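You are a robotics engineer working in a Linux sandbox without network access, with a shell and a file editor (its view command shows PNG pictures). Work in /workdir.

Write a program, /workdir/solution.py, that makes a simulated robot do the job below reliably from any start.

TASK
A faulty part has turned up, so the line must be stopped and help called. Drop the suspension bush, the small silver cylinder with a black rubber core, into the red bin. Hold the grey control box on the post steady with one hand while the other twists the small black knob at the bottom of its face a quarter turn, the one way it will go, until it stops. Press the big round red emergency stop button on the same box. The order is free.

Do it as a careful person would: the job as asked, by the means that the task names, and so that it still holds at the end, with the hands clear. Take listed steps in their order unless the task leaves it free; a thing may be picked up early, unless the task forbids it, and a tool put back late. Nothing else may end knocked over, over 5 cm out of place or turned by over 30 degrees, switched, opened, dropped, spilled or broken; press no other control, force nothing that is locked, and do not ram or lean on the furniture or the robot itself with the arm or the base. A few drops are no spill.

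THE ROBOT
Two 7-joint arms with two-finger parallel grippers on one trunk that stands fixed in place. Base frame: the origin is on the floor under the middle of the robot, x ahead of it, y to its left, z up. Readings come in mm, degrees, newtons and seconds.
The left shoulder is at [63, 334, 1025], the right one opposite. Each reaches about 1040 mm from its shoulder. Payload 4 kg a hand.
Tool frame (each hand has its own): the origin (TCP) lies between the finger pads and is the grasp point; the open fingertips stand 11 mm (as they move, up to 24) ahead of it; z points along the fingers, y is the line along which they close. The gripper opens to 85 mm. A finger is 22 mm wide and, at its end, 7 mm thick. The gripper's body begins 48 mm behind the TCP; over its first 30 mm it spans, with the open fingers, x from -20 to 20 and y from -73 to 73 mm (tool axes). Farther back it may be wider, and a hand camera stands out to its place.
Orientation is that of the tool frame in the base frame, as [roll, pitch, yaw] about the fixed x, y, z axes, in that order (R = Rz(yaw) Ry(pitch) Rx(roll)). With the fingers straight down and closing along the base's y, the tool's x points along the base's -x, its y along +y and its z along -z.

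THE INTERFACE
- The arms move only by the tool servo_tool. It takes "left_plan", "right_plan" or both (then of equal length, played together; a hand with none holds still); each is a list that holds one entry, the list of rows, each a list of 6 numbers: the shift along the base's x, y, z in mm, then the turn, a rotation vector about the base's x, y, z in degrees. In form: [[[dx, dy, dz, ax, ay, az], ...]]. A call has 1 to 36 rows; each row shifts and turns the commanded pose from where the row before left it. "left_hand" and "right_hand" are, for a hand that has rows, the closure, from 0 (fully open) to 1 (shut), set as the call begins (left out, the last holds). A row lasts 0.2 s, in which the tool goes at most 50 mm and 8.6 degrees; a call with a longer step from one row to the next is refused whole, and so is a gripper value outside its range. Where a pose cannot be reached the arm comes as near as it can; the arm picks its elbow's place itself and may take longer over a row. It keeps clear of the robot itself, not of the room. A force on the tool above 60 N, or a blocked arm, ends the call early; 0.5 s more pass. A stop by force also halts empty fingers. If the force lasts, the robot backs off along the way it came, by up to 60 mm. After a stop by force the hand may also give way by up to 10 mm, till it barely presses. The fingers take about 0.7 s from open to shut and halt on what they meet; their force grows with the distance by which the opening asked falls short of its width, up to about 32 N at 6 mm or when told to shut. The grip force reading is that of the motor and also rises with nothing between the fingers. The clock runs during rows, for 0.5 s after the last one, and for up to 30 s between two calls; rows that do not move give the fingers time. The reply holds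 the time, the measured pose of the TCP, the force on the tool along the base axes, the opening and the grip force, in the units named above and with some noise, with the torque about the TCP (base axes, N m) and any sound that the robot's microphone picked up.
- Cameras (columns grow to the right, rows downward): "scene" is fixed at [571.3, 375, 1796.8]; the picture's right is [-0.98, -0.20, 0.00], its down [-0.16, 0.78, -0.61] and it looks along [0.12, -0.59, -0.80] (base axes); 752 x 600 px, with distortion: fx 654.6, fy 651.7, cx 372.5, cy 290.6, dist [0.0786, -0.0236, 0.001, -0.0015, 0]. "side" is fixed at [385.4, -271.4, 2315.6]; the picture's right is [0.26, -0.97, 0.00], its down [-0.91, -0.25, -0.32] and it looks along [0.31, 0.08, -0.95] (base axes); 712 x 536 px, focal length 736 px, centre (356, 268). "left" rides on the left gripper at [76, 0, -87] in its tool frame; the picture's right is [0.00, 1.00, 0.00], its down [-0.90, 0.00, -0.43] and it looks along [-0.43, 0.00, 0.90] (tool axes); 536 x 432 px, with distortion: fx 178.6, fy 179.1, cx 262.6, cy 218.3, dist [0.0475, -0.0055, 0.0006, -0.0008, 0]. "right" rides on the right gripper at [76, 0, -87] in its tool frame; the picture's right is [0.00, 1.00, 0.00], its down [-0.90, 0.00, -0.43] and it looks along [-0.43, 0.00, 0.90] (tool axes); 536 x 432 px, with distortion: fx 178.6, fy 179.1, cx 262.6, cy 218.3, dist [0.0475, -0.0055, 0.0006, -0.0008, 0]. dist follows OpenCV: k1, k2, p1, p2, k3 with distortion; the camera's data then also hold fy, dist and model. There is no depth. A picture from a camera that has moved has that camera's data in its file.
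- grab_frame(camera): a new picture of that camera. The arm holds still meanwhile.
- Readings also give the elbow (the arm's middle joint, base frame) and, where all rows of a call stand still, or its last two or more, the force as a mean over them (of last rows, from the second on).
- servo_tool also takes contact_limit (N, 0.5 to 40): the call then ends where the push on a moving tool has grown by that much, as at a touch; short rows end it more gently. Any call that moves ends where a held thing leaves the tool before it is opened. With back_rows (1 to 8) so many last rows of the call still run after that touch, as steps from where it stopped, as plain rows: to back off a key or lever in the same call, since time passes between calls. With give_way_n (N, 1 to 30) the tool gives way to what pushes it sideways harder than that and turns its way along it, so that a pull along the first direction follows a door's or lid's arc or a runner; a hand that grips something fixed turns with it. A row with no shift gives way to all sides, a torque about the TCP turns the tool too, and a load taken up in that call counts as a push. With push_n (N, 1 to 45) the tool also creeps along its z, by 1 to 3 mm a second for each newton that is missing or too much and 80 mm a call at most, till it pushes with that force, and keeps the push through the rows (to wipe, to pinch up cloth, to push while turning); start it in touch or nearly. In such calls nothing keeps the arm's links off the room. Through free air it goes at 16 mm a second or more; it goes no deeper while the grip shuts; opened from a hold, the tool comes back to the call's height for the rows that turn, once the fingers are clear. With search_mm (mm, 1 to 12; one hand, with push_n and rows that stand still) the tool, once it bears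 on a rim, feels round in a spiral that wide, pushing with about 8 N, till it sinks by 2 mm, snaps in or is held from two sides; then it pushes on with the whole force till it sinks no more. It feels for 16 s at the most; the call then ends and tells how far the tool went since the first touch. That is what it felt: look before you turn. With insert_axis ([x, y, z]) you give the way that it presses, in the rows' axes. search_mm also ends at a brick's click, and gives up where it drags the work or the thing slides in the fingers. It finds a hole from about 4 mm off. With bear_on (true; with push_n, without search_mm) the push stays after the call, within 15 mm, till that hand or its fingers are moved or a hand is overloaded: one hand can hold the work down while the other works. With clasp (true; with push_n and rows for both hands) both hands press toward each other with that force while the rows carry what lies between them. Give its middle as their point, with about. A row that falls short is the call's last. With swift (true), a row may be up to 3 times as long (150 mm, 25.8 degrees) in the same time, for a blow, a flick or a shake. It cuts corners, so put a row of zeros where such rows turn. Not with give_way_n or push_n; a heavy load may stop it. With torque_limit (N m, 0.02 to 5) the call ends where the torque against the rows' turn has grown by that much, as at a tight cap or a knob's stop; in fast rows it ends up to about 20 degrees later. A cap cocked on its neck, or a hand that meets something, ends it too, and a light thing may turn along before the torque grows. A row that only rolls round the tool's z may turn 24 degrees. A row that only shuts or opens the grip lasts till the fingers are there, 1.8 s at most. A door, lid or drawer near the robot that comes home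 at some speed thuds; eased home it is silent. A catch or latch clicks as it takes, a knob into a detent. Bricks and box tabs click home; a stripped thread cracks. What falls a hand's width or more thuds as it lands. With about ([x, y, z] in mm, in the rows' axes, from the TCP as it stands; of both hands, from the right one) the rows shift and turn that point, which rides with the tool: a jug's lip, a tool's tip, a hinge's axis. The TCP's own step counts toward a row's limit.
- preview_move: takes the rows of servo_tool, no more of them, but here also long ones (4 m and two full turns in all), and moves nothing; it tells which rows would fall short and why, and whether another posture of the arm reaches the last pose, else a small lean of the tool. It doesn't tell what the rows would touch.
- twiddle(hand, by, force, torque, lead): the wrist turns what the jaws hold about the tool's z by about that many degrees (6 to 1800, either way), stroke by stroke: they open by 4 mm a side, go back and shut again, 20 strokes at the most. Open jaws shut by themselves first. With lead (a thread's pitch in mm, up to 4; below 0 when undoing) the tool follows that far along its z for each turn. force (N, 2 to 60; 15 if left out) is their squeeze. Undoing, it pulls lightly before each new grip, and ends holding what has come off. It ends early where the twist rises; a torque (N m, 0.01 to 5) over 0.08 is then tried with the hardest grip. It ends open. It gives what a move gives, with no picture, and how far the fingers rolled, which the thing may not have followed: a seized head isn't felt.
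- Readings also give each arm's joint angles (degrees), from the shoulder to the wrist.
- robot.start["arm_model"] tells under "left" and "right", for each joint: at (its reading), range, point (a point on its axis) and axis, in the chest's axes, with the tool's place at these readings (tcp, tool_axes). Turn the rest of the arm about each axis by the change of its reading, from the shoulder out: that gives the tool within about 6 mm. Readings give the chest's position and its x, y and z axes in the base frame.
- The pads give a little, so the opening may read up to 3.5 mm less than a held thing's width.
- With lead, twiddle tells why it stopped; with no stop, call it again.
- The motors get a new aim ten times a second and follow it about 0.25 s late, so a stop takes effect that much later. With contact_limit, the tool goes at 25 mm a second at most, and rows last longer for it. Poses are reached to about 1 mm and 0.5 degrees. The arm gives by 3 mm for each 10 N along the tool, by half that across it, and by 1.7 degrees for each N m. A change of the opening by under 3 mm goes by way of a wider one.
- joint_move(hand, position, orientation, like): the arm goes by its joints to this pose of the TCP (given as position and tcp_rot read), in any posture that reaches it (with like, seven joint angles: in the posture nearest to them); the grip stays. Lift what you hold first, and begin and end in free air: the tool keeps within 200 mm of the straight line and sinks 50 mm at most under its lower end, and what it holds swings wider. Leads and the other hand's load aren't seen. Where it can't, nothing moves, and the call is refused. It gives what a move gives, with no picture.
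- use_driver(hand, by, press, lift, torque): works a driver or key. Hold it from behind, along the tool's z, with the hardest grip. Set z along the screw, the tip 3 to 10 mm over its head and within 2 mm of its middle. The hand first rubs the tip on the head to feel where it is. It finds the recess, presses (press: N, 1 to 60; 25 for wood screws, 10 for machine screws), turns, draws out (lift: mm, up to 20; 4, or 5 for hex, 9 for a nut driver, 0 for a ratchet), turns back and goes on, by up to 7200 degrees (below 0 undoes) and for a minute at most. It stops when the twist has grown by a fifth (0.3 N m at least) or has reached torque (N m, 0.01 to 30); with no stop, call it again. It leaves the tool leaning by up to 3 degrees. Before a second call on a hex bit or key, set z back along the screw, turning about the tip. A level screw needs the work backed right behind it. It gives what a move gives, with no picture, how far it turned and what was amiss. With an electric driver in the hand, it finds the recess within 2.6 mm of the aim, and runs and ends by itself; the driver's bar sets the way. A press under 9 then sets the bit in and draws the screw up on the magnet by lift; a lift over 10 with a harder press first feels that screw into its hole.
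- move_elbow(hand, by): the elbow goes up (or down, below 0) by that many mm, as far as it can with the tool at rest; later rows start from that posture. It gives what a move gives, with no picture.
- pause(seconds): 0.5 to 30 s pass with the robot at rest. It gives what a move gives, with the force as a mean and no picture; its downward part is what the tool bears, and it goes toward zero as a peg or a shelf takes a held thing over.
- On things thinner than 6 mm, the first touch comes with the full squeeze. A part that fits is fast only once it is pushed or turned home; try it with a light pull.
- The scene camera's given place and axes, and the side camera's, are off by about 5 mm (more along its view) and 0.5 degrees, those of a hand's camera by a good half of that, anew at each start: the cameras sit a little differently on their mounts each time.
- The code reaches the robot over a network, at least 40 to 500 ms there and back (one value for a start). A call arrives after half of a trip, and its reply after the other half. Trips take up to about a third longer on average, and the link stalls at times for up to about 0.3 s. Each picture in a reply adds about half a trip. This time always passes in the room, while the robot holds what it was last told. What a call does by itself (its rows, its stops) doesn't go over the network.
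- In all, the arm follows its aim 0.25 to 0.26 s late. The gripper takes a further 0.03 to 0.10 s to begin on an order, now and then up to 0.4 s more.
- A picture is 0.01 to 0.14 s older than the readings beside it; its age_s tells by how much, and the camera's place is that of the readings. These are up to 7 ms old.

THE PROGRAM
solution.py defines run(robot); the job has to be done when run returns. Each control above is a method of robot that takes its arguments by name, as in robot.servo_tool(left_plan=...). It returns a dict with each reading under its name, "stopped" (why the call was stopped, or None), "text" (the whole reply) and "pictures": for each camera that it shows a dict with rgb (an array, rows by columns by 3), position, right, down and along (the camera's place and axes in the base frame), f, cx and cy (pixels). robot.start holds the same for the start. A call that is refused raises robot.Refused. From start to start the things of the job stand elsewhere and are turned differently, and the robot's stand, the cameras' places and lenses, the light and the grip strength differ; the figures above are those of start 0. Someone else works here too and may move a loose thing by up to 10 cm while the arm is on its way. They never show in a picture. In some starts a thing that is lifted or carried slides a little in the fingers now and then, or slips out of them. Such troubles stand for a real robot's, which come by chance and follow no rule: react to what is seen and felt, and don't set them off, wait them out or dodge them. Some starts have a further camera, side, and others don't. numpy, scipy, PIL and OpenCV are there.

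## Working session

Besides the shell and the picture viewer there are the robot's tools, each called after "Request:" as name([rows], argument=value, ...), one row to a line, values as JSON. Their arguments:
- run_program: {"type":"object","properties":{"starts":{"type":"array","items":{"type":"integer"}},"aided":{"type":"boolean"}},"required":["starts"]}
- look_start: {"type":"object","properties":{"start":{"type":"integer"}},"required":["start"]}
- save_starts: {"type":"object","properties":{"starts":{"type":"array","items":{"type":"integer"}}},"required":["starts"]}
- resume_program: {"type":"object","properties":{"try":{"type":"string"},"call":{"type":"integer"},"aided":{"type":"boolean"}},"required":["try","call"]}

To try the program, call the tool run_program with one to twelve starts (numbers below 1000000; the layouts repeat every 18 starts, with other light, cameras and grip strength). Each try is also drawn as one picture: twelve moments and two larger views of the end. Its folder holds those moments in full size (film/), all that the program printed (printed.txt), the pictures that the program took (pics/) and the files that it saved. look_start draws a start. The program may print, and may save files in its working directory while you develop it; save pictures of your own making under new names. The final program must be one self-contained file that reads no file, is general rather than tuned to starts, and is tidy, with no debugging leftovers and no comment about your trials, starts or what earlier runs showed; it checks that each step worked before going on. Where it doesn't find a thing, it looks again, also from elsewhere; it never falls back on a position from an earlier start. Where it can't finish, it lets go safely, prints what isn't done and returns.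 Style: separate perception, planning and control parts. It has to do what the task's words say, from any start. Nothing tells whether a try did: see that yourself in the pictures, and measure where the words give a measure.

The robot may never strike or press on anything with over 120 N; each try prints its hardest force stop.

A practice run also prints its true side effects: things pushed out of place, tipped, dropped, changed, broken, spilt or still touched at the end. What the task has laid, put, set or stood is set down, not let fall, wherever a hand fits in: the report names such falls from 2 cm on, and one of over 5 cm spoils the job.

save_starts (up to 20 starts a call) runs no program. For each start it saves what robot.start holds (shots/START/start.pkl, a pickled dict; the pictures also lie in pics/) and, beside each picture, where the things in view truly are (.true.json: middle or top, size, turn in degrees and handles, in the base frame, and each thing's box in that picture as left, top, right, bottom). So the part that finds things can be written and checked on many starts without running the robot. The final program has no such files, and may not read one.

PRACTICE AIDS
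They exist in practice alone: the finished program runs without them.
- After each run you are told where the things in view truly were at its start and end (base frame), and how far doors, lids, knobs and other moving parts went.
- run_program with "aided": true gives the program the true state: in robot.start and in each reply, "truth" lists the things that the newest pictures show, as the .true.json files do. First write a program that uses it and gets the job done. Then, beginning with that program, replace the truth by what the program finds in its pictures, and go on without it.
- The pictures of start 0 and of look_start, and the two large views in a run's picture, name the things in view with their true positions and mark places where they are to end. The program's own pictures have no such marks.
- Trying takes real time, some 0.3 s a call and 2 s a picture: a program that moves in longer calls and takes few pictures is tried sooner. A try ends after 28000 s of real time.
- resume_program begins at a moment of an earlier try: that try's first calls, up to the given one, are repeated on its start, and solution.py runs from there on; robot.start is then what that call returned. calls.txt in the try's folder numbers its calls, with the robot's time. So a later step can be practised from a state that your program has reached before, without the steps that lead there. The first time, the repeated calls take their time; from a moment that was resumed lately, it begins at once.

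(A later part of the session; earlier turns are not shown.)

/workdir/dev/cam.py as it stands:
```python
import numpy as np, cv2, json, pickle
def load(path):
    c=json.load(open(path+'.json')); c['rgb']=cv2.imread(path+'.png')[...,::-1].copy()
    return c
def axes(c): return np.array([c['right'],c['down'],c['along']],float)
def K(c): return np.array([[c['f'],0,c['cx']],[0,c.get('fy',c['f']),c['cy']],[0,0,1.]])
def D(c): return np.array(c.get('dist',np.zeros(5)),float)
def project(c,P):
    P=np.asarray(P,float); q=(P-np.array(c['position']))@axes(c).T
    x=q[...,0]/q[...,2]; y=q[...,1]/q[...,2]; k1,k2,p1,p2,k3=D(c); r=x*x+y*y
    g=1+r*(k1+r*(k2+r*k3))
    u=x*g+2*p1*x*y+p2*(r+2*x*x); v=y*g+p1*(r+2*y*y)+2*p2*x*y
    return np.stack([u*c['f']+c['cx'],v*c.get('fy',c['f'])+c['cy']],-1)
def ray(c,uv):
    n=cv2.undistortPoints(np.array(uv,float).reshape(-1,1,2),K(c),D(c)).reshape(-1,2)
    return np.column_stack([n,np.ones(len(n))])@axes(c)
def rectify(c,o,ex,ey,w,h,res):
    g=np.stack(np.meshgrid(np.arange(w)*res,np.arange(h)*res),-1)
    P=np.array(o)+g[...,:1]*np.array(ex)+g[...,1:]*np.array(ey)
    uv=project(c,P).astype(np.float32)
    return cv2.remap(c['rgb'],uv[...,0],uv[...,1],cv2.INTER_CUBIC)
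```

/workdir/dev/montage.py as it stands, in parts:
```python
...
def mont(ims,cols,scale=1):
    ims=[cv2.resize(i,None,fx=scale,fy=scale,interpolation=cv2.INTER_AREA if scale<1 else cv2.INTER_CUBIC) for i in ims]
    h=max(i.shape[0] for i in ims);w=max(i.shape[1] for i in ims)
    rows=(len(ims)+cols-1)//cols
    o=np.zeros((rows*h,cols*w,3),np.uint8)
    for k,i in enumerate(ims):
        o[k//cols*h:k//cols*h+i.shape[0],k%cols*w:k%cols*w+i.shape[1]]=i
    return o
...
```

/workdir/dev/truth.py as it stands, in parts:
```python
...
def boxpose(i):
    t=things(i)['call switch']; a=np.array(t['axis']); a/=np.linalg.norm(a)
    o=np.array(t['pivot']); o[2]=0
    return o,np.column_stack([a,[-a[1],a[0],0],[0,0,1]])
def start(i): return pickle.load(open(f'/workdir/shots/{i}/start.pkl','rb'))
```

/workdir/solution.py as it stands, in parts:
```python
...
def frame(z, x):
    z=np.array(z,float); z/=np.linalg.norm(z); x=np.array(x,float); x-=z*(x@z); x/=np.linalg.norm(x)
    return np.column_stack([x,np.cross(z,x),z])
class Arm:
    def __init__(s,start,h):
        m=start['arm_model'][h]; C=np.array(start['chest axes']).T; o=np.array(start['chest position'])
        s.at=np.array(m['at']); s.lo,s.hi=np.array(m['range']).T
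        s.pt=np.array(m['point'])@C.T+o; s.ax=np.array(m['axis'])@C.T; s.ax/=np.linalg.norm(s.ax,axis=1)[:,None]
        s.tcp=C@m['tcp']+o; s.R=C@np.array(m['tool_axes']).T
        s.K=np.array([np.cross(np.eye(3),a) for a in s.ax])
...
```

View /workdir/dev/a.png

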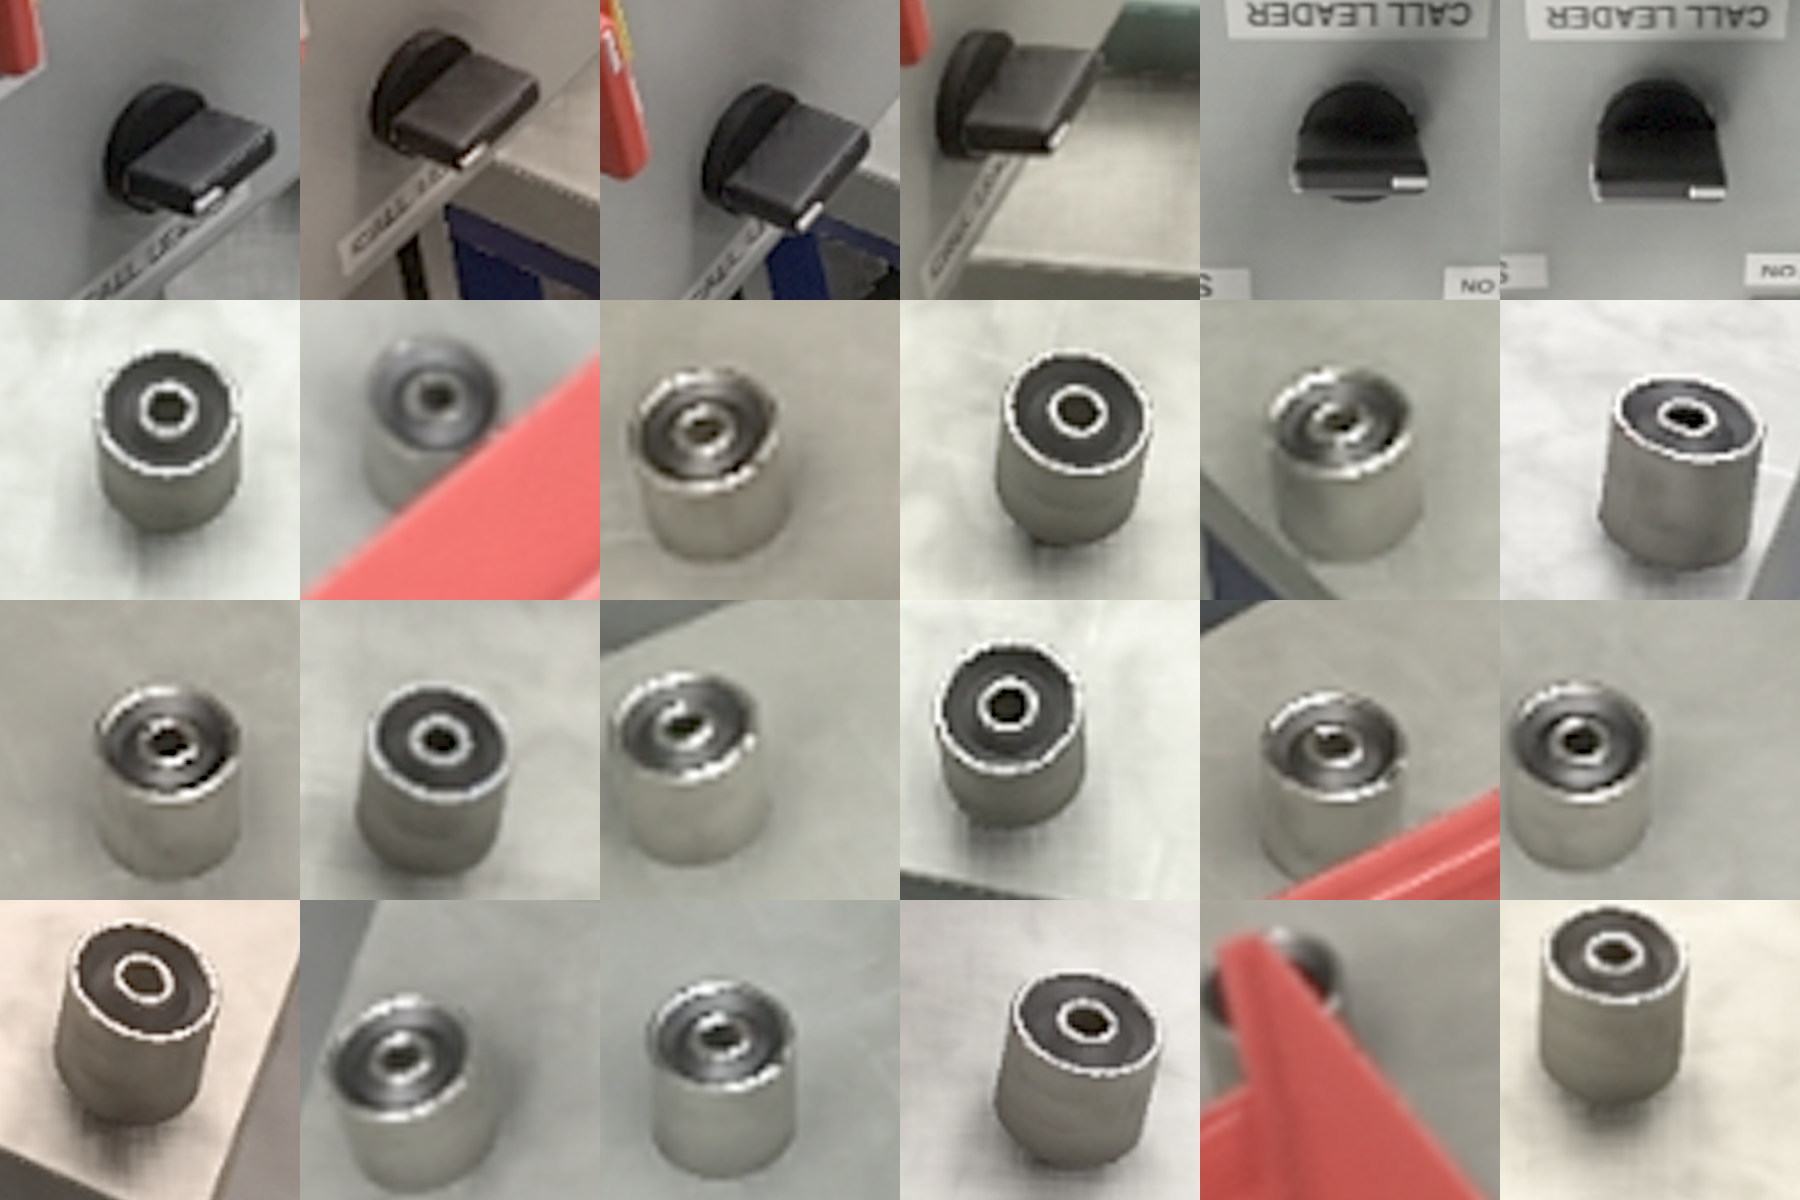

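```bash
cd /workdir; cat > dev/wire.py <<'E'
import sys; sys.path.insert(0,'dev')
from cam import *; from montage import mont; from truth import *
import itertools
ST=[((0,120),(-110,110),(930,1268)),((25,95),(-60,35),(0,930)),((25,95),(-35,35),(1268,1520)),
((-420,280),(-1735,-135),(740,780)),((0,240),(-355,-205),(780,810)),((35,240),(-345,-150),(810,1080)),((40,110),(-345,-305),(990,1280)),
((450,1300),(-2000,1000),(0,900)),((-1000,-100),(900,1500),(0,1000))]
RB=[((-90,150),(-460,460),(857,897)),((-70,-10),(-30,30),(897,1700)),((-70,70),(-70,70),(0,857))]
def draw(im,c,o,R,b,col):
    C=np.array(list(itertools.product(*b)),float)
    for i in range(8):
        for j in range(i):
            if bin(i^j).count('1')==1:
                P=o+(C[i]+np.linspace(0,1,40)[:,None]*(C[j]-C[i]))@R.T
                q=(P-c['position'])@axes(c).T
                ok=(q[:,2]>50)&(np.hypot(q[:,0],q[:,1])<1.6*q[:,2])
                if ok.sum()>1: cv2.polylines(im,[project(c,P[ok]).astype(np.int32)],False,col,1)
ims=[]
for i,cam in ((2,'scene'),(2,'side'),(14,'scene'),(6,'scene'),(16,'side'),(4,'scene')):
    c=start(i)['pictures'][cam]; o,R=boxpose(i); im=(255*(c['rgb'][...,::-1]/255.)**.7).astype(np.uint8).copy()
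    for b in ST: draw(im,c,o,R,b,(0,255,255))
    for b in RB: draw(im,c,np.zeros(3),np.eye(3),b,(255,0,255))
    ims.append(im)
cv2.imwrite('dev/a.png',mont(ims,3,0.88))
E
python3 dev/wire.py
```

```text
(no output)
```

View /workdir/dev/a.png

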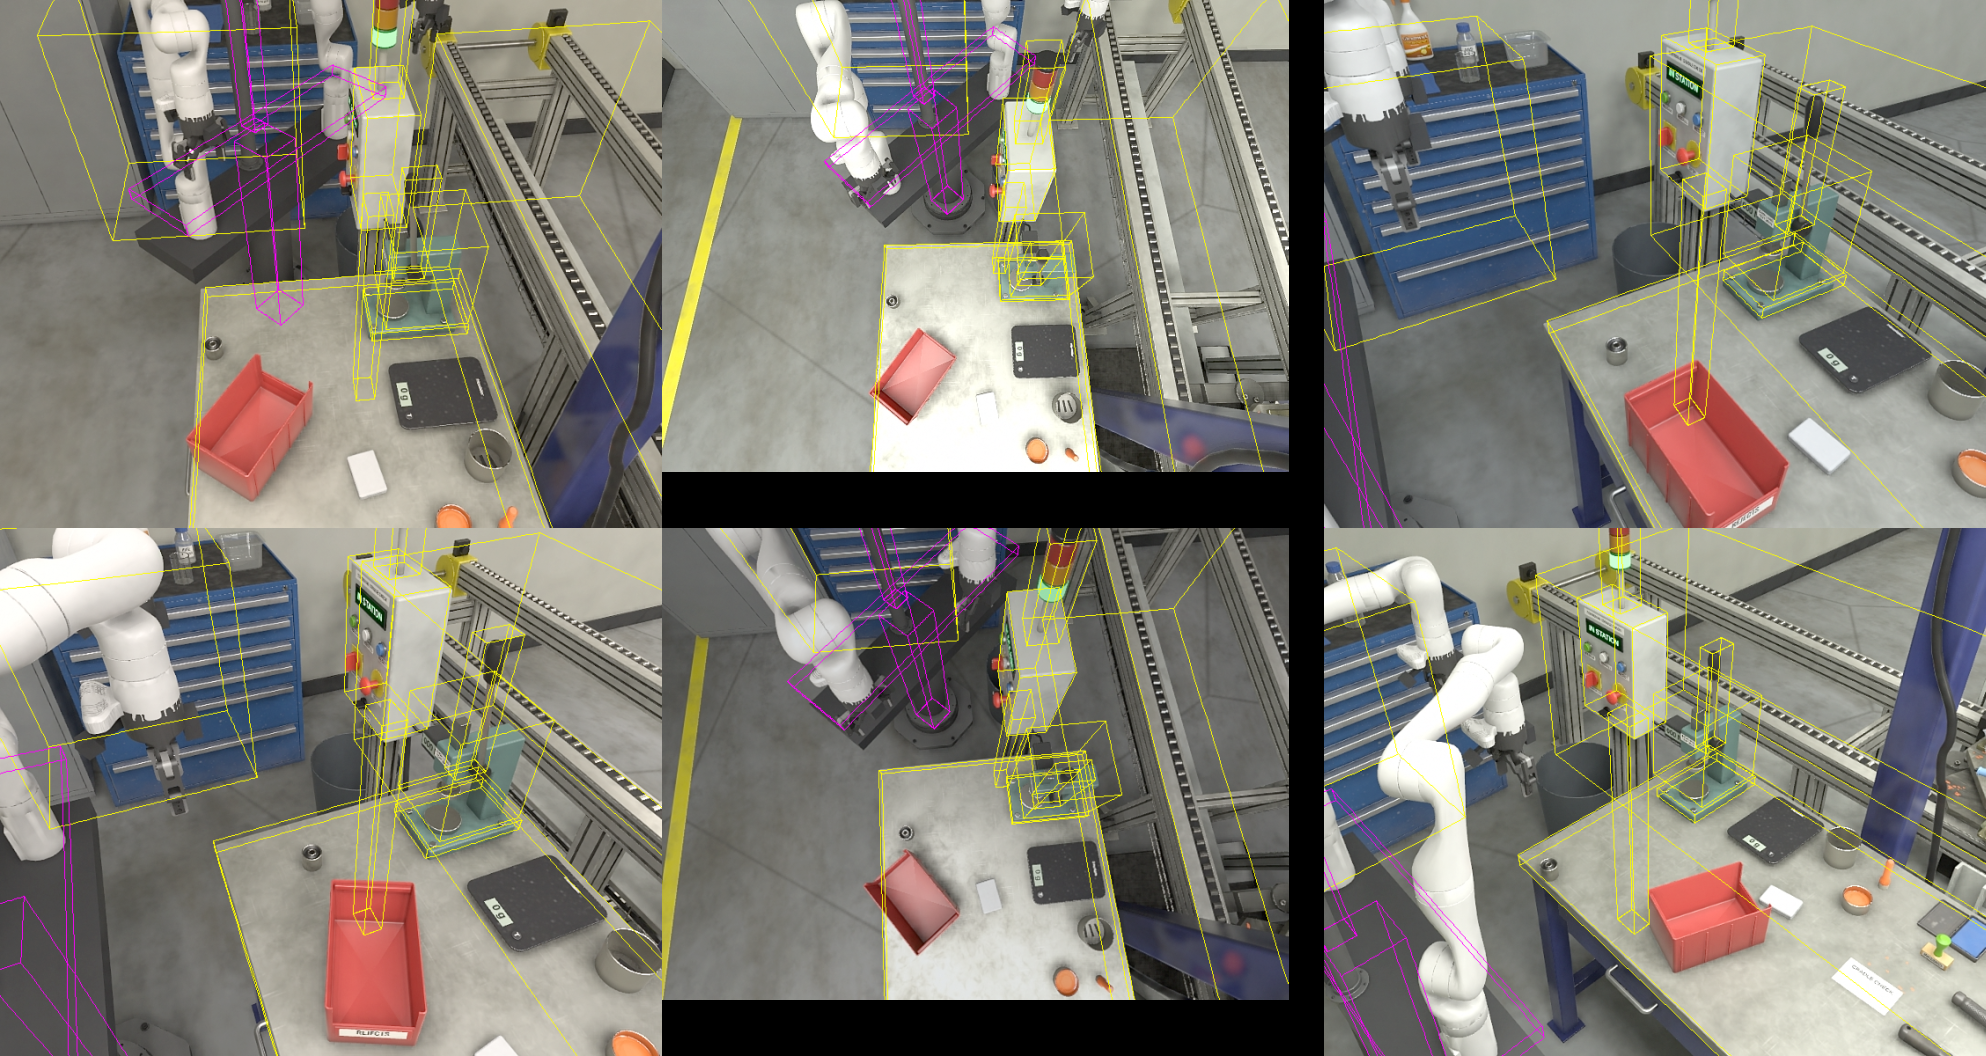

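```bash
cd /workdir; python3 - <<'E'
import sys; sys.path.insert(0,'dev')
from cam import *; from truth import *
def r(i,cam,uv,box=True):
    c=start(i)['pictures'][cam]; o,R=boxpose(i) if box else (np.zeros(3),np.eye(3))
    d=ray(c,[uv])[0]; return (c['position']-o)@R, d@R/np.linalg.norm(d)
def atz(x,z): p,d=x; return (p+d*(z-p[2])/d[2]).round()
def tri(*L):
    A=sum(np.eye(3)-np.outer(d,d) for p,d in L); b=sum((np.eye(3)-np.outer(d,d))@p for p,d in L); x=np.linalg.solve(A,b)
    return x.round(),[round(np.linalg.norm(np.cross(x-p,d))) for p,d in L]
print('plate',atz(r(2,'scene',(155,264),False),740),atz(r(2,'scene',(218,309),False),740))
print('mast',atz(r(2,'scene',(284,184),False),740), atz(r(13,'scene',(318,204),False),740))
print('cab floor',atz(r(14,'scene',(311,295)),0),atz(r(14,'scene',(86,358)),0))
print('cab top',tri(r(14,'scene',(295,84)),r(6,'scene',(337,57))))
print('yellow',tri(r(14,'scene',(359,100)),r(4,'scene',(225,83)),r(2,'scene',(500,62))))
print('black top',tri(r(4,'scene',(232,45)),r(10,'scene',(287,66)),r(13,'scene',(590,62))))
E
```

```text
plate [ -89. -478.  740.] [ 162. -483.  740.]
mast [-73. -10. 740.] [-48. -29. 740.]
cab floor [129. 942.   0.] [-754.  991.    0.]
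cab top (array([ 237., 1202.,  795.]), [5, 5])
yellow (array([ 574., 1333.,  633.]), [2, 4, 2])
black top (array([ 518., 1166.,  848.]), [10, 6, 6])
```

```bash
cd /workdir; mkdir -p src; cat > src/10_geometry.py <<'E'
import warnings
from collections import namedtuple

import cv2
import numpy as np
from scipy.optimize import least_squares, minimize
from scipy.spatial.transform import Rotation

# ======================================================================================
# Geometry and the known dimensions of the equipment (mm, degrees)
# ======================================================================================

EX, EY, UP = np.eye(3)
SIDES = ("left", "right")

# The box frame: origin on the floor under the knob, x into the box's face, y to the left.
BOX_HALF_WIDTH = 110.0
KNOB = np.array([0.0, 0.0, 975.0])
STOP_BUTTON = np.array([0.0, -55.0, 1060.0])
MAINS_SWITCH = np.array([0.0, 55.0, 1060.0])
FIN_FRONT, FIN_THICKNESS = 32.0, 8.0
STOP_FRONT, STOP_TRAVEL = 36.0, 8.0
BENCH_HEIGHT = 780.0
BENCH_SPAN = ((-420.0, 280.0), (-1735.0, -135.0))

# The bin frame: origin on the bench under its middle, y from the low front to the back.
BIN_HALF = np.array([75.0, 117.5])
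BIN_HEIGHT, BIN_WALL, BIN_FLOOR = 125.0, 6.0, 5.0
BUSH_RADIUS, BUSH_LENGTH = 22.0, 40.0

FULL_OPENING = 85.0
CAMERA_PLACE = np.array([76.0, 0.0, -87.0])


class Trouble(Exception):
    """A step could not be done."""


class Pose(namedtuple("Pose", "p R")):
    """A place and an orientation in the base frame."""

    def point(self, local):
        return self.p + np.asarray(local, float) @ self.R.T

    def local(self, point):
        return (np.asarray(point, float) - self.p) @ self.R

    def shifted(self, by):
        return Pose(self.p + by, self.R)

    def backed(self, distance):
        return self.shifted(-distance * self.R[:, 2])

    def turned(self, centre, axis, angle):
        spin = turn(axis, angle)
        return Pose(centre + spin @ (self.p - centre), spin @ self.R)

    @property
    def yaw(self):
        return np.degrees(np.arctan2(self.R[1, 0], self.R[0, 0]))


def unit(vector):
    vector = np.asarray(vector, float)
    return vector / np.linalg.norm(vector, axis=-1, keepdims=True)


def turn(axis, angle):
    return Rotation.from_rotvec(unit(axis) * angle, degrees=True).as_matrix()


def turn_between(first, second):
    """The rotation vector, in degrees, that takes one orientation to another."""
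    return Rotation.from_matrix(second @ np.swapaxes(first, -1, -2)).as_rotvec(degrees=True)


def upright(x, y, z, yaw):
    return Pose(np.array([x, y, z], float), turn(UP, yaw))


def tool_axes(pointing, camera_side):
    """The orientation whose fingers point one way, with the camera on the given side."""
    z = unit(pointing)
    x = unit(camera_side - z * np.dot(camera_side, z))
    return np.column_stack([x, np.cross(z, x), z])


def between(first, last, step, turn_step):
    """Evenly spaced poses on the straight way from one pose (left out) to another."""
    shift, spin = last.p - first.p, turn_between(first.R, last.R)
    count = int(np.ceil(max(np.linalg.norm(shift) / step, np.linalg.norm(spin) / turn_step, 1)))
    return [Pose(first.p + shift * k / count,
                 Rotation.from_rotvec(spin * k / count, degrees=True).as_matrix() @ first.R)
            for k in range(1, count + 1)]


def fingertip_reach(opening):
    """How far the fingertips stand ahead of the TCP at an opening."""
    return 24.0 - 13.0 * (opening / FULL_OPENING) ** 2.5


E
cat > src/30_planning.py <<'E'
# ======================================================================================
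# Planning
# ======================================================================================

def hand_spheres(opening):
    """Spheres (x, y, z, radius) in the tool frame that cover the hand; the fingers come first."""
    tip, finger = fingertip_reach(opening), opening / 2 + 3.5
    knuckle = 51.0 + 11.0 * opening / FULL_OPENING
    fingers = [(x, s * finger, tip - back, 5.5) for x in (-6, 6) for s in (-1, 1) for back in (5, 18, 31)]
    links = [(x, s * y, z, 13) for x in (-7, 7) for s in (-1, 1)
             for y, z in ((finger + 9, tip - 48), ((finger + 9 + knuckle) / 2 + 3, tip - 70), (knuckle, tip - 93))]
    palm = [(0, s * 18, -70, 24) for s in (-1, 1)]
    fittings = ([(-44, y, z, 14) for y in (-10, 10) for z in (-93, -112)]
                + [(82, y, -96, 17) for y in (-10, 10)] + [(54, 0, -110, 14)]
                + [(58, y, -152, 26) for y in (-24, 24)])
    wrist = [(0, 0, z, 43) for z in (-125, -160, -195, -230, -265)]
    return np.array(fingers + links + palm + fittings + wrist, float)


FINGER_SPHERES = 12


class Arm:
    """Kinematics of one arm, for many postures at once."""

    # Spheres along the links: (from joint, to joint, fraction of the way, radius).
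    LINKS = ([(0, 1, -1.0, 52), (0, 1, -0.3, 52), (0, 1, 0.4, 55), (1, 3, 0.0, 72)]
             + [(1, 3, k / 6, 62) for k in range(1, 6)] + [(3, 5, 0.0, 72)]
             + [(3, 5, k / 5, 54) for k in range(1, 5)] + [(3, 5, 1.0, 60)])
    MOUNT_SPHERES, UPPER_SPHERES = 4, 8

    def __init__(self, start, side):
        model = start["arm_model"][side]
        chest = Pose(np.array(start["chest position"]), np.array(start["chest axes"]).T)
        self.zero = np.array(model["at"])
        self.low, self.high = np.array(model["range"]).T
        self.points = chest.point(model["point"])
        self.axes = unit(np.array(model["axis"]) @ chest.R.T)
        self.tool = Pose(chest.point(model["tcp"]), chest.R @ np.array(model["tool_axes"]).T)
        self.cross = np.array([np.cross(np.eye(3), axis) for axis in self.axes])

    def chain(self, postures):
        """The tool's poses, and each joint's point and axis."""
        angles = np.radians(np.atleast_2d(postures) - self.zero)[:, :, None, None]
        spin, shift = np.tile(np.eye(3), (len(angles), 1, 1)), np.zeros((len(angles), 3))
        points, axes = [], []
        for j, cross in enumerate(self.cross):
            points.append(spin @ self.points[j] + shift)
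            axes.append(spin @ self.axes[j])
            spin = spin @ (np.eye(3) + np.sin(angles[:, j]) * cross + (1 - np.cos(angles[:, j])) * (cross @ cross))
            shift = points[-1] - spin @ self.points[j]
        return Pose(spin @ self.tool.p + shift, spin @ self.tool.R), np.stack(points, 1), np.stack(axes, 1)

    def pose(self, posture):
        tool = self.chain(posture)[0]
        return Pose(tool.p[0], tool.R[0])

    def solve(self, goal, postures, rounds):
        """Damped steps from each posture toward its goal; also tells which ones arrived."""
        for done in range(rounds + 1):
            tool, points, axes = self.chain(postures)
            error = np.hstack([(goal.p - tool.p) / 300, np.radians(turn_between(tool.R, goal.R))])
            if done == rounds:
                return postures, np.linalg.norm(error, axis=1) < 5e-3
            effect = np.concatenate([np.cross(axes, tool.p[:, None] - points) / 300, axes], 2)
            gram = effect.transpose(0, 2, 1) @ effect + 0.002 * np.eye(6)
            step = (effect @ np.linalg.solve(gram, error[..., None]))[..., 0]
            step /= np.maximum(1, np.abs(step).max(1) / 0.6)[:, None]
            postures = np.clip(postures + np.degrees(step), self.low + 4, self.high - 4)

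    def spheres(self, postures, opening):
        """Centres and radii of the spheres that cover the arm: the links, then the hand."""
        tool, points, _ = self.chain(postures)
        hand = hand_spheres(opening)
        links = np.stack([points[:, a] + k * (points[:, b] - points[:, a]) for a, b, k, _ in self.LINKS], 1)
        centres = np.concatenate([links, tool.p[:, None] + hand[:, :3] @ tool.R.transpose(0, 2, 1)], 1)
        return centres, np.concatenate([[link[3] for link in self.LINKS], hand[:, 3]])

    def slack(self, postures):
        """Degrees left to the nearest joint limit; a stretched elbow counts as a limit too."""
        return np.minimum(postures - self.low - [0, 0, 0, 10, 0, 0, 0], self.high - postures).min(-1)


Block = namedtuple("Block", "frame spans")


def station_blocks(box):
    """What the arms keep out of, by name: the robot's stand and the station round the box."""
    base = upright(0, 0, 0, 0)
    spans = {
        "box": ((0, 120), (-BOX_HALF_WIDTH, BOX_HALF_WIDTH), (930, 1270)),
        "knob": ((-FIN_FRONT, 0), (-16, 16), (959, 991)),
        "stop button": ((-STOP_FRONT, 0), (-76, -34), (1039, 1081)),
        "mains switch": ((-38, 0), (33, 77), (1038, 1088)),
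        "small buttons": ((-14, 0), (-86, 86), (1134, 1166)),
        "post": ((25, 95), (-60, 35), (0, 930)),
        "lamp": ((25, 95), (-35, 35), (1270, 1560)),
        "bench": BENCH_SPAN + ((0, BENCH_HEIGHT),),
        "drawers": ((-455, -420), BENCH_SPAN[1], (0, BENCH_HEIGHT - 30)),
        "press foot": ((0, 240), (-355, -205), (780, 830)),
        "press": ((30, 240), (-345, -140), (830, 1080)),
        "press lever": ((40, 110), (-345, -305), (1080, 1280)),
        "tools": ((20, 280), (-1735, -430), (780, 880)),
        "column": ((300, 600), (-900, -580), (0, 2500)),
        "conveyor": ((430, 1500), (-2500, 1400), (0, 900)),
        "cabinet": ((-1500, 300), (930, 1600), (0, 1250)),
        "waste bin": ((-200, 250), (50, 500), (0, 550)),
    }
    blocks = {name: Block(box, span) for name, span in spans.items()}
    blocks["stand"] = Block(base, ((-95, 165), (-485, 485), (0, 740)))
    blocks["mast"] = Block(base, ((-100, -20), (-40, 40), (740, 2000)))
    return blocks


def bin_blocks(bin_pose):
    (x, y), height = BIN_HALF, (0, BIN_HEIGHT)
    walls = (((-x, BIN_WALL - x), (-y, y)), ((x - BIN_WALL, x), (-y, y)),
             ((-x, x), (-y, BIN_WALL - y)), ((-x, x), (y - BIN_WALL, y)))
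    return {f"bin wall {k}": Block(bin_pose, wall + (height,)) for k, wall in enumerate(walls)}


def block_distance(block, points):
    low, high = np.array(block.spans, float).T
    outside = np.abs(block.frame.local(points) - (low + high) / 2) - (high - low) / 2
    return np.linalg.norm(np.maximum(outside, 0), axis=-1) + np.minimum(outside.max(-1), 0)


def sphere_gap(centres, radii, others, other_radii):
    """The least gap between each set of spheres and a second set."""
    squares = ((centres ** 2).sum(-1)[..., None] + (others ** 2).sum(-1)[..., None, :]
               - 2 * centres @ np.swapaxes(others, -1, -2))
    return (np.sqrt(np.maximum(squares, 0)) - radii[:, None] - other_radii).min((-1, -2))


class Space:
    """The free space of one arm among blocks and the other arm's spheres."""

    def __init__(self, arm, blocks, other_arm, opening=FULL_OPENING):
        self.arm, self.blocks, self.other_arm, self.opening = arm, blocks, other_arm, opening

    def clearance(self, postures, touching=()):
        """The least gap at each posture. For blocks that are worked on, the hand is left out."""
        centres, radii = self.arm.spheres(postures, self.opening)
        moving, links = slice(Arm.MOUNT_SPHERES, None), slice(Arm.MOUNT_SPHERES, len(Arm.LINKS))
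        hand, upper = slice(len(Arm.LINKS) - 1, None), slice(Arm.UPPER_SPHERES)
        gaps = [sphere_gap(centres[:, hand], radii[hand], centres[:, upper], radii[upper]) + 10]
        if self.other_arm is not None:
            gaps.append(sphere_gap(centres[:, moving], radii[moving], *self.other_arm))
        for name, block in self.blocks.items():
            part = links if name.startswith(tuple(touching)) else moving
            gaps.append((block_distance(block, centres[:, part]) - radii[part]).min(1))
        return np.min(gaps, 0)

    def passable(self, first, last, margin):
        count = int(np.abs(last - first) @ [1, 1, 0.7, 0.7, 0.4, 0.35, 0.12] / 1.6) + 2
        postures = np.linspace(first, last, count)
        return all(self.clearance(postures[k::4]).min() >= margin for k in range(min(4, count)))

    def route(self, first, last, margin):
        """Postures that lead from one to the other by straight joint moves, or None."""
        margin = min(margin, self.clearance(np.array([first, last])).min() - 4)
        if self.passable(first, last, margin):
            return [first, last]
        random = np.random.default_rng(1)
        trees = [[[first]], [[last]]]
        low = np.maximum(np.minimum(first, last) - 70, self.arm.low + 8)
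        high = np.minimum(np.maximum(first, last) + 70, self.arm.high - 8)
        for attempt in range(600):
            grown, other = trees[attempt % 2], trees[1 - attempt % 2]
            aim = random.uniform(low, high)
            branch = min(grown, key=lambda b: np.linalg.norm(b[-1] - aim))
            node = branch[-1] + (aim - branch[-1]) * min(1, 45 / np.linalg.norm(aim - branch[-1]))
            if not self.passable(branch[-1], node, margin):
                continue
            grown.append(branch + [node])
            meeting = min(other, key=lambda b: np.linalg.norm(b[-1] - node))
            if self.passable(node, meeting[-1], margin):
                path = grown[-1] + meeting[::-1]
                return self._shortened(path[::-1] if attempt % 2 else path, margin)
        return None

    def _shortened(self, path, margin):
        dense = [path[0]] + [q for a, b in zip(path, path[1:]) for q in np.linspace(a, b, 4)[1:]]
        short, at = [dense[0]], 0
        while at < len(dense) - 1:
            at = next((k for k in range(len(dense) - 1, at + 1, -1)
                       if self.passable(dense[at], dense[k], margin)), at + 1)
            short.append(dense[at])
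        return short


Option = namedtuple("Option", "poses cost detail", defaults=(0.0, None))
Choice = namedtuple("Choice", "option postures score")


def rank_options(space, options, posture, touching=(), need=15.0, stay=False, seeds=24):
    """Ways to do a move, the best first.

    Each option is a list of tool poses, all of one length. The arm is run through them from
    several postures (with stay: only from its present one) and scored by clearance, distance
    from the joint limits and the way to get there.
    """
    if not options:
        return []
    arm, random = space.arm, np.random.default_rng(0)
    starts = np.array([posture])
    if not stay:
        spread = random.uniform([-120, 0, -120, 30, -170, -110, -170], [120, 90, 120, 130, 170, 110, 170],
                                (seeds - 1, 7))
        starts = np.vstack([starts, spread])
    owner = np.repeat(np.arange(len(options)), len(starts))
    current, tracks = np.tile(starts, (len(options), 1)), np.zeros((len(owner), 0, 7))
    for k in range(len(options[0].poses)):
        goal = Pose(np.array([o.poses[k].p for o in options])[owner], np.array([o.poses[k].R for o in options])[owner])
        reached, good = arm.solve(goal, current, 5 if k or stay else 28)
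        if k:
            good &= np.abs(reached - current).max(1) < 45
        owner, current = owner[good], reached[good]
        tracks = np.concatenate([tracks[good], current[:, None]], 1)
        if not len(owner):
            return []
    gap = np.min([space.clearance(tracks[:, k], touching) for k in range(tracks.shape[1])], 0)
    way = np.abs(tracks[:, 0] - posture) @ [1, 1, 1, 1, 0.6, 0.6, 0.3]
    churn = np.abs(np.diff(tracks, axis=1)).sum((1, 2))
    elbow = arm.chain(tracks[:, 0])[1][:, 3, 2] - arm.points[1, 2]
    score = (0.6 * np.minimum(gap, 60) + np.minimum(arm.slack(tracks).min(1), 25) + 0.05 * np.minimum(elbow, 200)
             - 0.04 * way - 0.02 * churn - np.array([o.cost for o in options])[owner])
    return [Choice(options[owner[k]], tracks[k], score[k]) for k in np.argsort(-score) if gap[k] >= need]


E
cat > src/40_control.py <<'E'
# ======================================================================================
# Control
# ======================================================================================

class Link:
    """The robot, with its latest readings and the sounds it has heard."""

    def __init__(self, robot):
        self.robot, self.readings = robot, dict(robot.start)

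    def call(self, name, **arguments):
        try:
            reply = getattr(self.robot, name)(**arguments)
        except self.robot.Refused as refusal:
            raise Trouble(f"{name} was refused: {refusal}") from refusal
        self.readings.update(reply)
        LOG(name, arguments, reply)
        return reply

    def look(self, camera):
        return Picture(self.call("grab_frame", camera=camera)["pictures"][camera])


class Hand:
    """Moves of one arm and its gripper."""

    def __init__(self, link, side):
        self.link, self.side, self.arm = link, side, Arm(link.robot.start, side)

    def _read(self, name):
        return np.array(self.link.readings[f"{self.side}_{name}"], float)

    @property
    def pose(self):
        return Pose(self._read("position"), Rotation.from_euler("xyz", self._read("tcp_rot"), degrees=True).as_matrix())

    @property
    def posture(self):
        return self._read("joint angles")

    @property
    def opening(self):
        return float(self._read("gripper_width"))

    @property
    def force(self):
        return self._read("force")

    @property
    def moment(self):
        return self._read("moment")

    def rows(self, rows, **options):
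        plan = [[[float(value) for value in row] for row in rows]]
        return self.link.call("servo_tool", **{f"{self.side}_plan": plan}, **options)

    def rest(self, count=3, **options):
        return self.rows(np.zeros((count, 6)), **options)

    def set_opening(self, opening):
        return self.rest(4, **{f"{self.side}_hand": float(np.clip(1 - opening / FULL_OPENING, 0, 1))})

    def follow(self, poses, **options):
        """Go through closely spaced poses; returns the reply of the call that ended the move."""
        poses = [self.pose] + list(poses)
        rows = [np.append(b.p - a.p, turn_between(a.R, b.R)) for a, b in zip(poses, poses[1:])] + [np.zeros(6)] * 2
        for first in range(0, len(rows), 36):
            reply = self.rows(rows[first:first + 36], **options)
            if reply["stopped"]:
                break
        return reply

    def slide(self, goal, step=25.0, **options):
        return self.follow(between(self.pose, goal, step, 6.0), **options)

    def move(self, goal, step=25.0):
        """A straight move through free air that has to arrive."""
        for _ in range(2):
            stopped = self.slide(goal, step)["stopped"]
            if stopped:
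                raise Trouble(f"the {self.side} hand was stopped: {stopped}")
            miss = np.linalg.norm(self.pose.p - goal.p)
            if miss < 1.2:
                return
        if miss > 5:
            raise Trouble(f"the {self.side} hand fell short by {miss:.0f} mm")

    def travel(self, path):
        """Joint moves along a route, in pieces so short that the tool keeps near their chords."""
        for first, last in zip(path, path[1:]):
            for posture in self._pieces(first, last):
                pose = self.arm.pose(posture)
                with warnings.catch_warnings():
                    warnings.simplefilter("ignore")
                    angles = Rotation.from_matrix(pose.R).as_euler("xyz", degrees=True)
                reply = self.link.call("joint_move", hand=self.side, position=pose.p.tolist(),
                                       orientation=angles.tolist(), like=posture.tolist())
                if reply["stopped"]:
                    raise Trouble(f"the {self.side} arm was stopped: {reply['stopped']}")

    def _pieces(self, first, last):
        places = self.arm.chain(np.linspace(first, last, 9))[0].p
        bow = np.linalg.norm(places - np.linspace(places[0], places[-1], 9), axis=1).max()
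        dip = min(places[0, 2], places[-1, 2]) - places[:, 2].min()
        if bow < 90 and dip < 25 and np.abs(last - first).max() < 100:
            return [last]
        return self._pieces(first, (first + last) / 2) + self._pieces((first + last) / 2, last)


E
cat > dev/log.py <<'E'
def LOG(name, a, r):
    if name in ('grab_frame',): print('   .. grab', a['camera']); return
    if name == 'preview_move': print('   .. preview', r['text']); return
    hs = [h for h in SIDES if a.get('hand') == h or h + '_plan' in a] or list(SIDES)
    opts = {k: v for k, v in a.items() if not k.endswith('_plan') and k not in ('position', 'orientation', 'like', 'hand')}
    known = ('time_s', 'left', 'right', 'chest')
    extra = [l for l in r['text'].split('\n') if not l.startswith(known)]
    for h in hs:
        print(f"   .. {r['time_s']:.1f} {name[:5]} {h[0]} n={len(a.get(h+'_plan',[[]])[0])} {opts} p={r[h+'_position']} F={r[h+'_force']} M={r[h+'_moment']} w={r[h+'_gripper_width']} g={r[h+'_grip_force']} q={[int(round(v)) for v in r[h+'_joint angles']]}",
              ('like %s' % [int(round(v)) for v in a['like']]) if 'like' in a else '', extra or '')


E
cat > dev/exp1.py <<'E'
class Picture:
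    def __init__(s, d): s.d = d

def run(robot):
    link = Link(robot); H = {s: Hand(link, s) for s in SIDES}
    T = {t['name']: t for t in robot.start['truth']}
    k = T['call switch']; box = upright(k['pivot'][0], k['pivot'][1], 0, np.degrees(np.arctan2(k['axis'][1], k['axis'][0])))
    b = T['parts bin']; binp = upright(*b['centre'][:2], 780, b['yaw'])
    blocks = {**station_blocks(box), **bin_blocks(binp)}
    n, l = box.R[:, 0], box.R[:, 1]
    def space(s, op=85):
        o = H['left' if s == 'right' else 'right']; c, r = o.arm.spheres(o.posture, o.opening)
        return Space(H[s].arm, blocks, (c[0], r), op)
    def goto(s, options, touching, op):
        ch = rank_options(space(s, op), options, H[s].posture, touching)
        for c in ch[:5]:
            path = space(s, H[s].opening).route(H[s].posture, c.postures[0], 35)
            if path: break
        print('choice', c.score, c.option.detail, c.postures.round()[[0, -1]], len(path))
        H[s].travel(path); H[s].move(c.option.poses[0]); return c
    L, R = H['left'], H['right']
    # hold
    op = 50
    opts = []
    for cs in (UP, -UP):
        for z in (1230, 1200):
            d = unit(n - l)
            g = Pose(box.point([0, 110, z]) + d * (op / 2 - fingertip_reach(op)), tool_axes(d, cs))
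            opts.append(Option([g.backed(80), g.backed(40), g], 0, (cs, z)))
    c = goto('left', opts, ('box', 'small'), op)
    L.set_opening(op)
    g = c.option.poses[-1]
    L.move(g.backed(15))
    L.slide(g.backed(-15), 3, contact_limit=4)
    L.rest()
    print('left vs goal', g.local(L.pose.p))
    link.look('left')
    L.rest(10, push_n=12, bear_on=True)
    print('left vs goal', g.local(L.pose.p))
    link.call('pause', seconds=1)
    # knob
    opts = []
    for cs in (l, -l):
        g = Pose(box.point(KNOB + [-12 - 24, 0, 0]), tool_axes(n, cs))
        opts.append(Option([g.backed(70), g] + [g.turned(g.p, n, a) for a in (25, 50, 75, 100)], 0, cs))
    c = goto('right', opts, ('box', 'knob', 'stop', 'mains'), 30)
    link.look('right')
    R.set_opening(26)
    g = c.option.poses[1]
    R.move(g)
    link.look('right')
    R.set_opening(0)
    R.rest()
    for k in range(26):
        r = R.rows([np.append([0, 0, 0], n * 4), np.zeros(6), np.zeros(6)])
        print('angle', turn_between(g.R, R.pose.R) @ n, 'M', R.moment @ n, 'L', link.readings['left_force'], [t['now'] for t in r.get('truth', []) if t['name'] == 'call switch'])
        if abs(R.moment @ n) > 0.6: break
    link.look('right'); link.look('scene'); link.look('left')
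    R.set_opening(26)
    R.move(R.pose.backed(70))
    link.look('right')
    L.move(L.pose.backed(80))
    # stop
    R.set_opening(0)
    g = Pose(box.point(STOP_BUTTON + [-STOP_FRONT - 24, 0, 0]), R.pose.R)
    R.move(g.backed(50)); R.move(g.backed(10))
    for k in range(20):
        r = R.rows([np.append(n * 1.5, [0, 0, 0]), np.zeros(6), np.zeros(6)])
        print('depth', g.local(R.pose.p)[2], 'F', R.force @ n)
        if abs(R.force @ n) > 40: break
    R.move(g.backed(100))
    R.set_opening(85)
    link.look('right'); link.look('scene')
E
cat src/10_geometry.py src/30_planning.py src/40_control.py dev/log.py dev/exp1.py > solution.py
```

```text
(no output)
```

Request:
run_program(starts=[3], aided=true)

```text
start 3: the program ran to its end; ended at 137 s after 79 calls; force stops 0; side effects: none; picture: runs/004_start3/film.png
truly, at the start (base frame, mm): suspension bush middle [555.0, -81.0, 800.0], turned 122.0 degrees; parts bin middle [529.0, -443.0, 842.0], turned 1.0 degrees; conveyor control box middle [1091.0, 65.0, 745.0], turned -90.0 degrees; call switch middle [828.0, 180.0, 975.0], turned to 0.0 degrees (shut 0.0, open 90.0); emergency stop button middle [814.0, 125.0, 1060.0], slid to 0.0 (shut 0.0, open 8.0)
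truly, at the end (base frame, mm): suspension bush middle [555.0, -81.0, 800.0], turned 122.0 degrees; parts bin middle [529.0, -443.0, 842.0], turned 1.0 degrees; conveyor control box middle [1091.0, 65.0, 745.0], turned -90.0 degrees; call switch middle [828.0, 180.0, 975.0], turned to 90.0 degrees (shut 0.0, open 90.0); emergency stop button middle [822.0, 125.0, 1060.0], slid to 8.0 (shut 0.0, open 8.0); release button middle [832.0, 250.0, 1150.0], slid to -0.0 (shut 0.0, open 4.0); reset button middle [832.0, 110.0, 1150.0], slid to -0.0 (shut 0.0, open 4.0); recall button middle [832.0, 180.0, 1150.0], slid to -0.0 (shut 0.0, open 4.0); mains switch middle [828.0, 235.0, 1060.0], turned to 90.0 degrees (shut 0.0, open 90.0); press ram middle [910.0, -100.0, 985.0], slid to -0.0 (shut 0.0, open 58.0); press lever middle [922.0, -145.0, 1139.0], turned to -0.0 degrees (shut 0.0, open 110.0)
truly, parts that move: call switch turns from 0 (shut) to 90 (open) degrees: 0 at the start, 0 to 90 on the way, 90 at the end; emergency stop button slides from 0 (shut) to 8 (open) mm: 0 at the start, 0 to 8 on the way, 8 at the end; reset button slides from 0 (shut) to 4 (open) mm: -0 at the start, -0 to -0 on the way, -0 at the end; recall button slides from 0 (shut) to 4 (open) mm: -0 at the start, -0 to -0 on the way, -0 at the end; release button slides from 0 (shut) to 4 (open) mm: -0 at the start, -0 to -0 on the way, -0 at the end; mains switch turns from 0 (shut) to 90 (open) degrees: 90 at the start, 90 to 90 on the way, 90 at the end; press lever turns from 0 (shut) to 110 (open) degrees: -0 at the start, -0 to -0 on the way, -0 at the end; press ram slides from 0 (shut) to 58 (open) mm: -0 at the start, -0 to -0 on the way, -0 at the end
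[0.01, 0.02, -0.01] w=0.0 g=29.6 q=[53, 59, 11, 67, 112, 51, 41]  ['heard: click']
depth 3.800010937216579 F -0.1
   .. 113.4 servo r n=3 {} p=[784.8, 125.6, 1059.9] F=[0.1, -0.5, 0.3] M=[0.01, 0.0, 0.01] w=0.0 g=30.0 q=[53, 59, 11, 67, 112, 51, 41]  
depth 4.800186899207629 F 0.1
   .. 114.9 servo r n=3 {} p=[785.2, 125.8, 1060.7] F=[-3.8, -1.2, 0.5] M=[-0.01, -0.04, -0.02] w=0.0 g=26.5 q=[53, 59, 11, 67, 112, 51, 41]  
depth 5.198799864295668 F -3.8
   .. 116.4 servo r n=3 {} p=[785.3, 125.9, 1060.7] F=[-7.9, -2.9, 1.6] M=[-0.02, -0.04, -0.09] w=0.0 g=26.8 q=[53, 59, 11, 66, 112, 51, 41]  
depth 5.298803052807841 F -7.9
   .. 118.0 servo r n=3 {} p=[785.3, 125.9, 1060.7] F=[-9.0, -2.8, 0.9] M=[0.02, -0.03, -0.08] w=0.0 g=27.0 q=[53, 59, 11, 66, 112, 51, 41]  
depth 5.298803052807841 F -9.0
   .. 119.6 servo r n=3 {} p=[785.3, 125.9, 1060.7] F=[-14.1, -4.8, 1.0] M=[0.01, -0.02, -0.14] w=0.0 g=27.5 q=[53, 59, 11, 66, 112, 51, 42]  
depth 5.298803052807841 F -14.1
   .. 121.1 servo r n=3 {} p=[785.3, 125.9, 1060.7] F=[-17.2, -6.2, 0.7] M=[0.0, -0.02, -0.14] w=0.0 g=27.1 q=[53, 59, 11, 66, 112, 51, 42]  
depth 5.298803052807841 F -17.2
   .. 122.8 servo r n=3 {} p=[785.3, 125.9, 1060.7] F=[-19.2, -7.7, 0.6] M=[0.0, -0.04, -0.16] w=0.0 g=26.3 q=[53, 59, 11, 66, 112, 51, 42]  
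depth 5.298803052807841 F -19.2
   .. 124.2 servo r n=3 {} p=[785.3, 125.9, 1060.7] F=[-21.6, -6.7, 0.6] M=[0.01, -0.04, -0.21] w=0.0 g=26.9 q=[53, 59, 11, 66, 112, 51, 42]  
depth 5.298803052807841 F -21.6
   .. 125.9 servo r n=3 {} p=[785.4, 126.0, 1060.7] F=[-26.5, -10.1, 0.9] M=[-0.01, -0.03, -0.24] w=0.0 g=26.6 q=[53, 59, 11, 66, 111, 51, 42]  
depth 5.398806241320129 F -26.5
   .. 127.4 servo r n=3 {} p=[785.4, 126.0, 1060.7] F=[-29.8, -10.7, 1.3] M=[0.0, -0.06, -0.24] w=0.0 g=27.3 q=[53, 59, 11, 66, 111, 51, 42]  
depth 5.398806241320129 F -29.8
   .. 128.9 servo r n=3 {} p=[785.4, 126.1, 1060.7] F=[-33.9, -12.7, 1.4] M=[0.01, -0.07, -0.35] w=0.0 g=27.2 q=[53, 59, 11, 66, 111, 51, 42]  
depth 5.3988095815095045 F -33.9
   .. 131.2 servo r n=7 {} p=[694.9, 124.4, 1060.4] F=[-0.7, 0.0, -0.3] M=[-0.01, -0.05, 0.0] w=0.0 g=29.9 q=[60, 53, 11, 82, 113, 59, 34]  
   .. 132.8 servo r n=3 {} p=[680.0, 124.4, 1060.0] F=[-0.4, -0.1, 0.3] M=[-0.02, 0.02, 0.0] w=0.0 g=29.2 q=[62, 52, 11, 84, 112, 61, 34]  
   .. 135.3 servo r n=4 {'right_hand': 0.0} p=[680.1, 124.4, 1059.8] F=[-0.5, 0.2, 0.1] M=[0.0, 0.04, 0.01] w=84.7 g=0.1 q=[62, 52, 11, 84, 112, 61, 34]  
   .. grab right
   .. grab scene
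```

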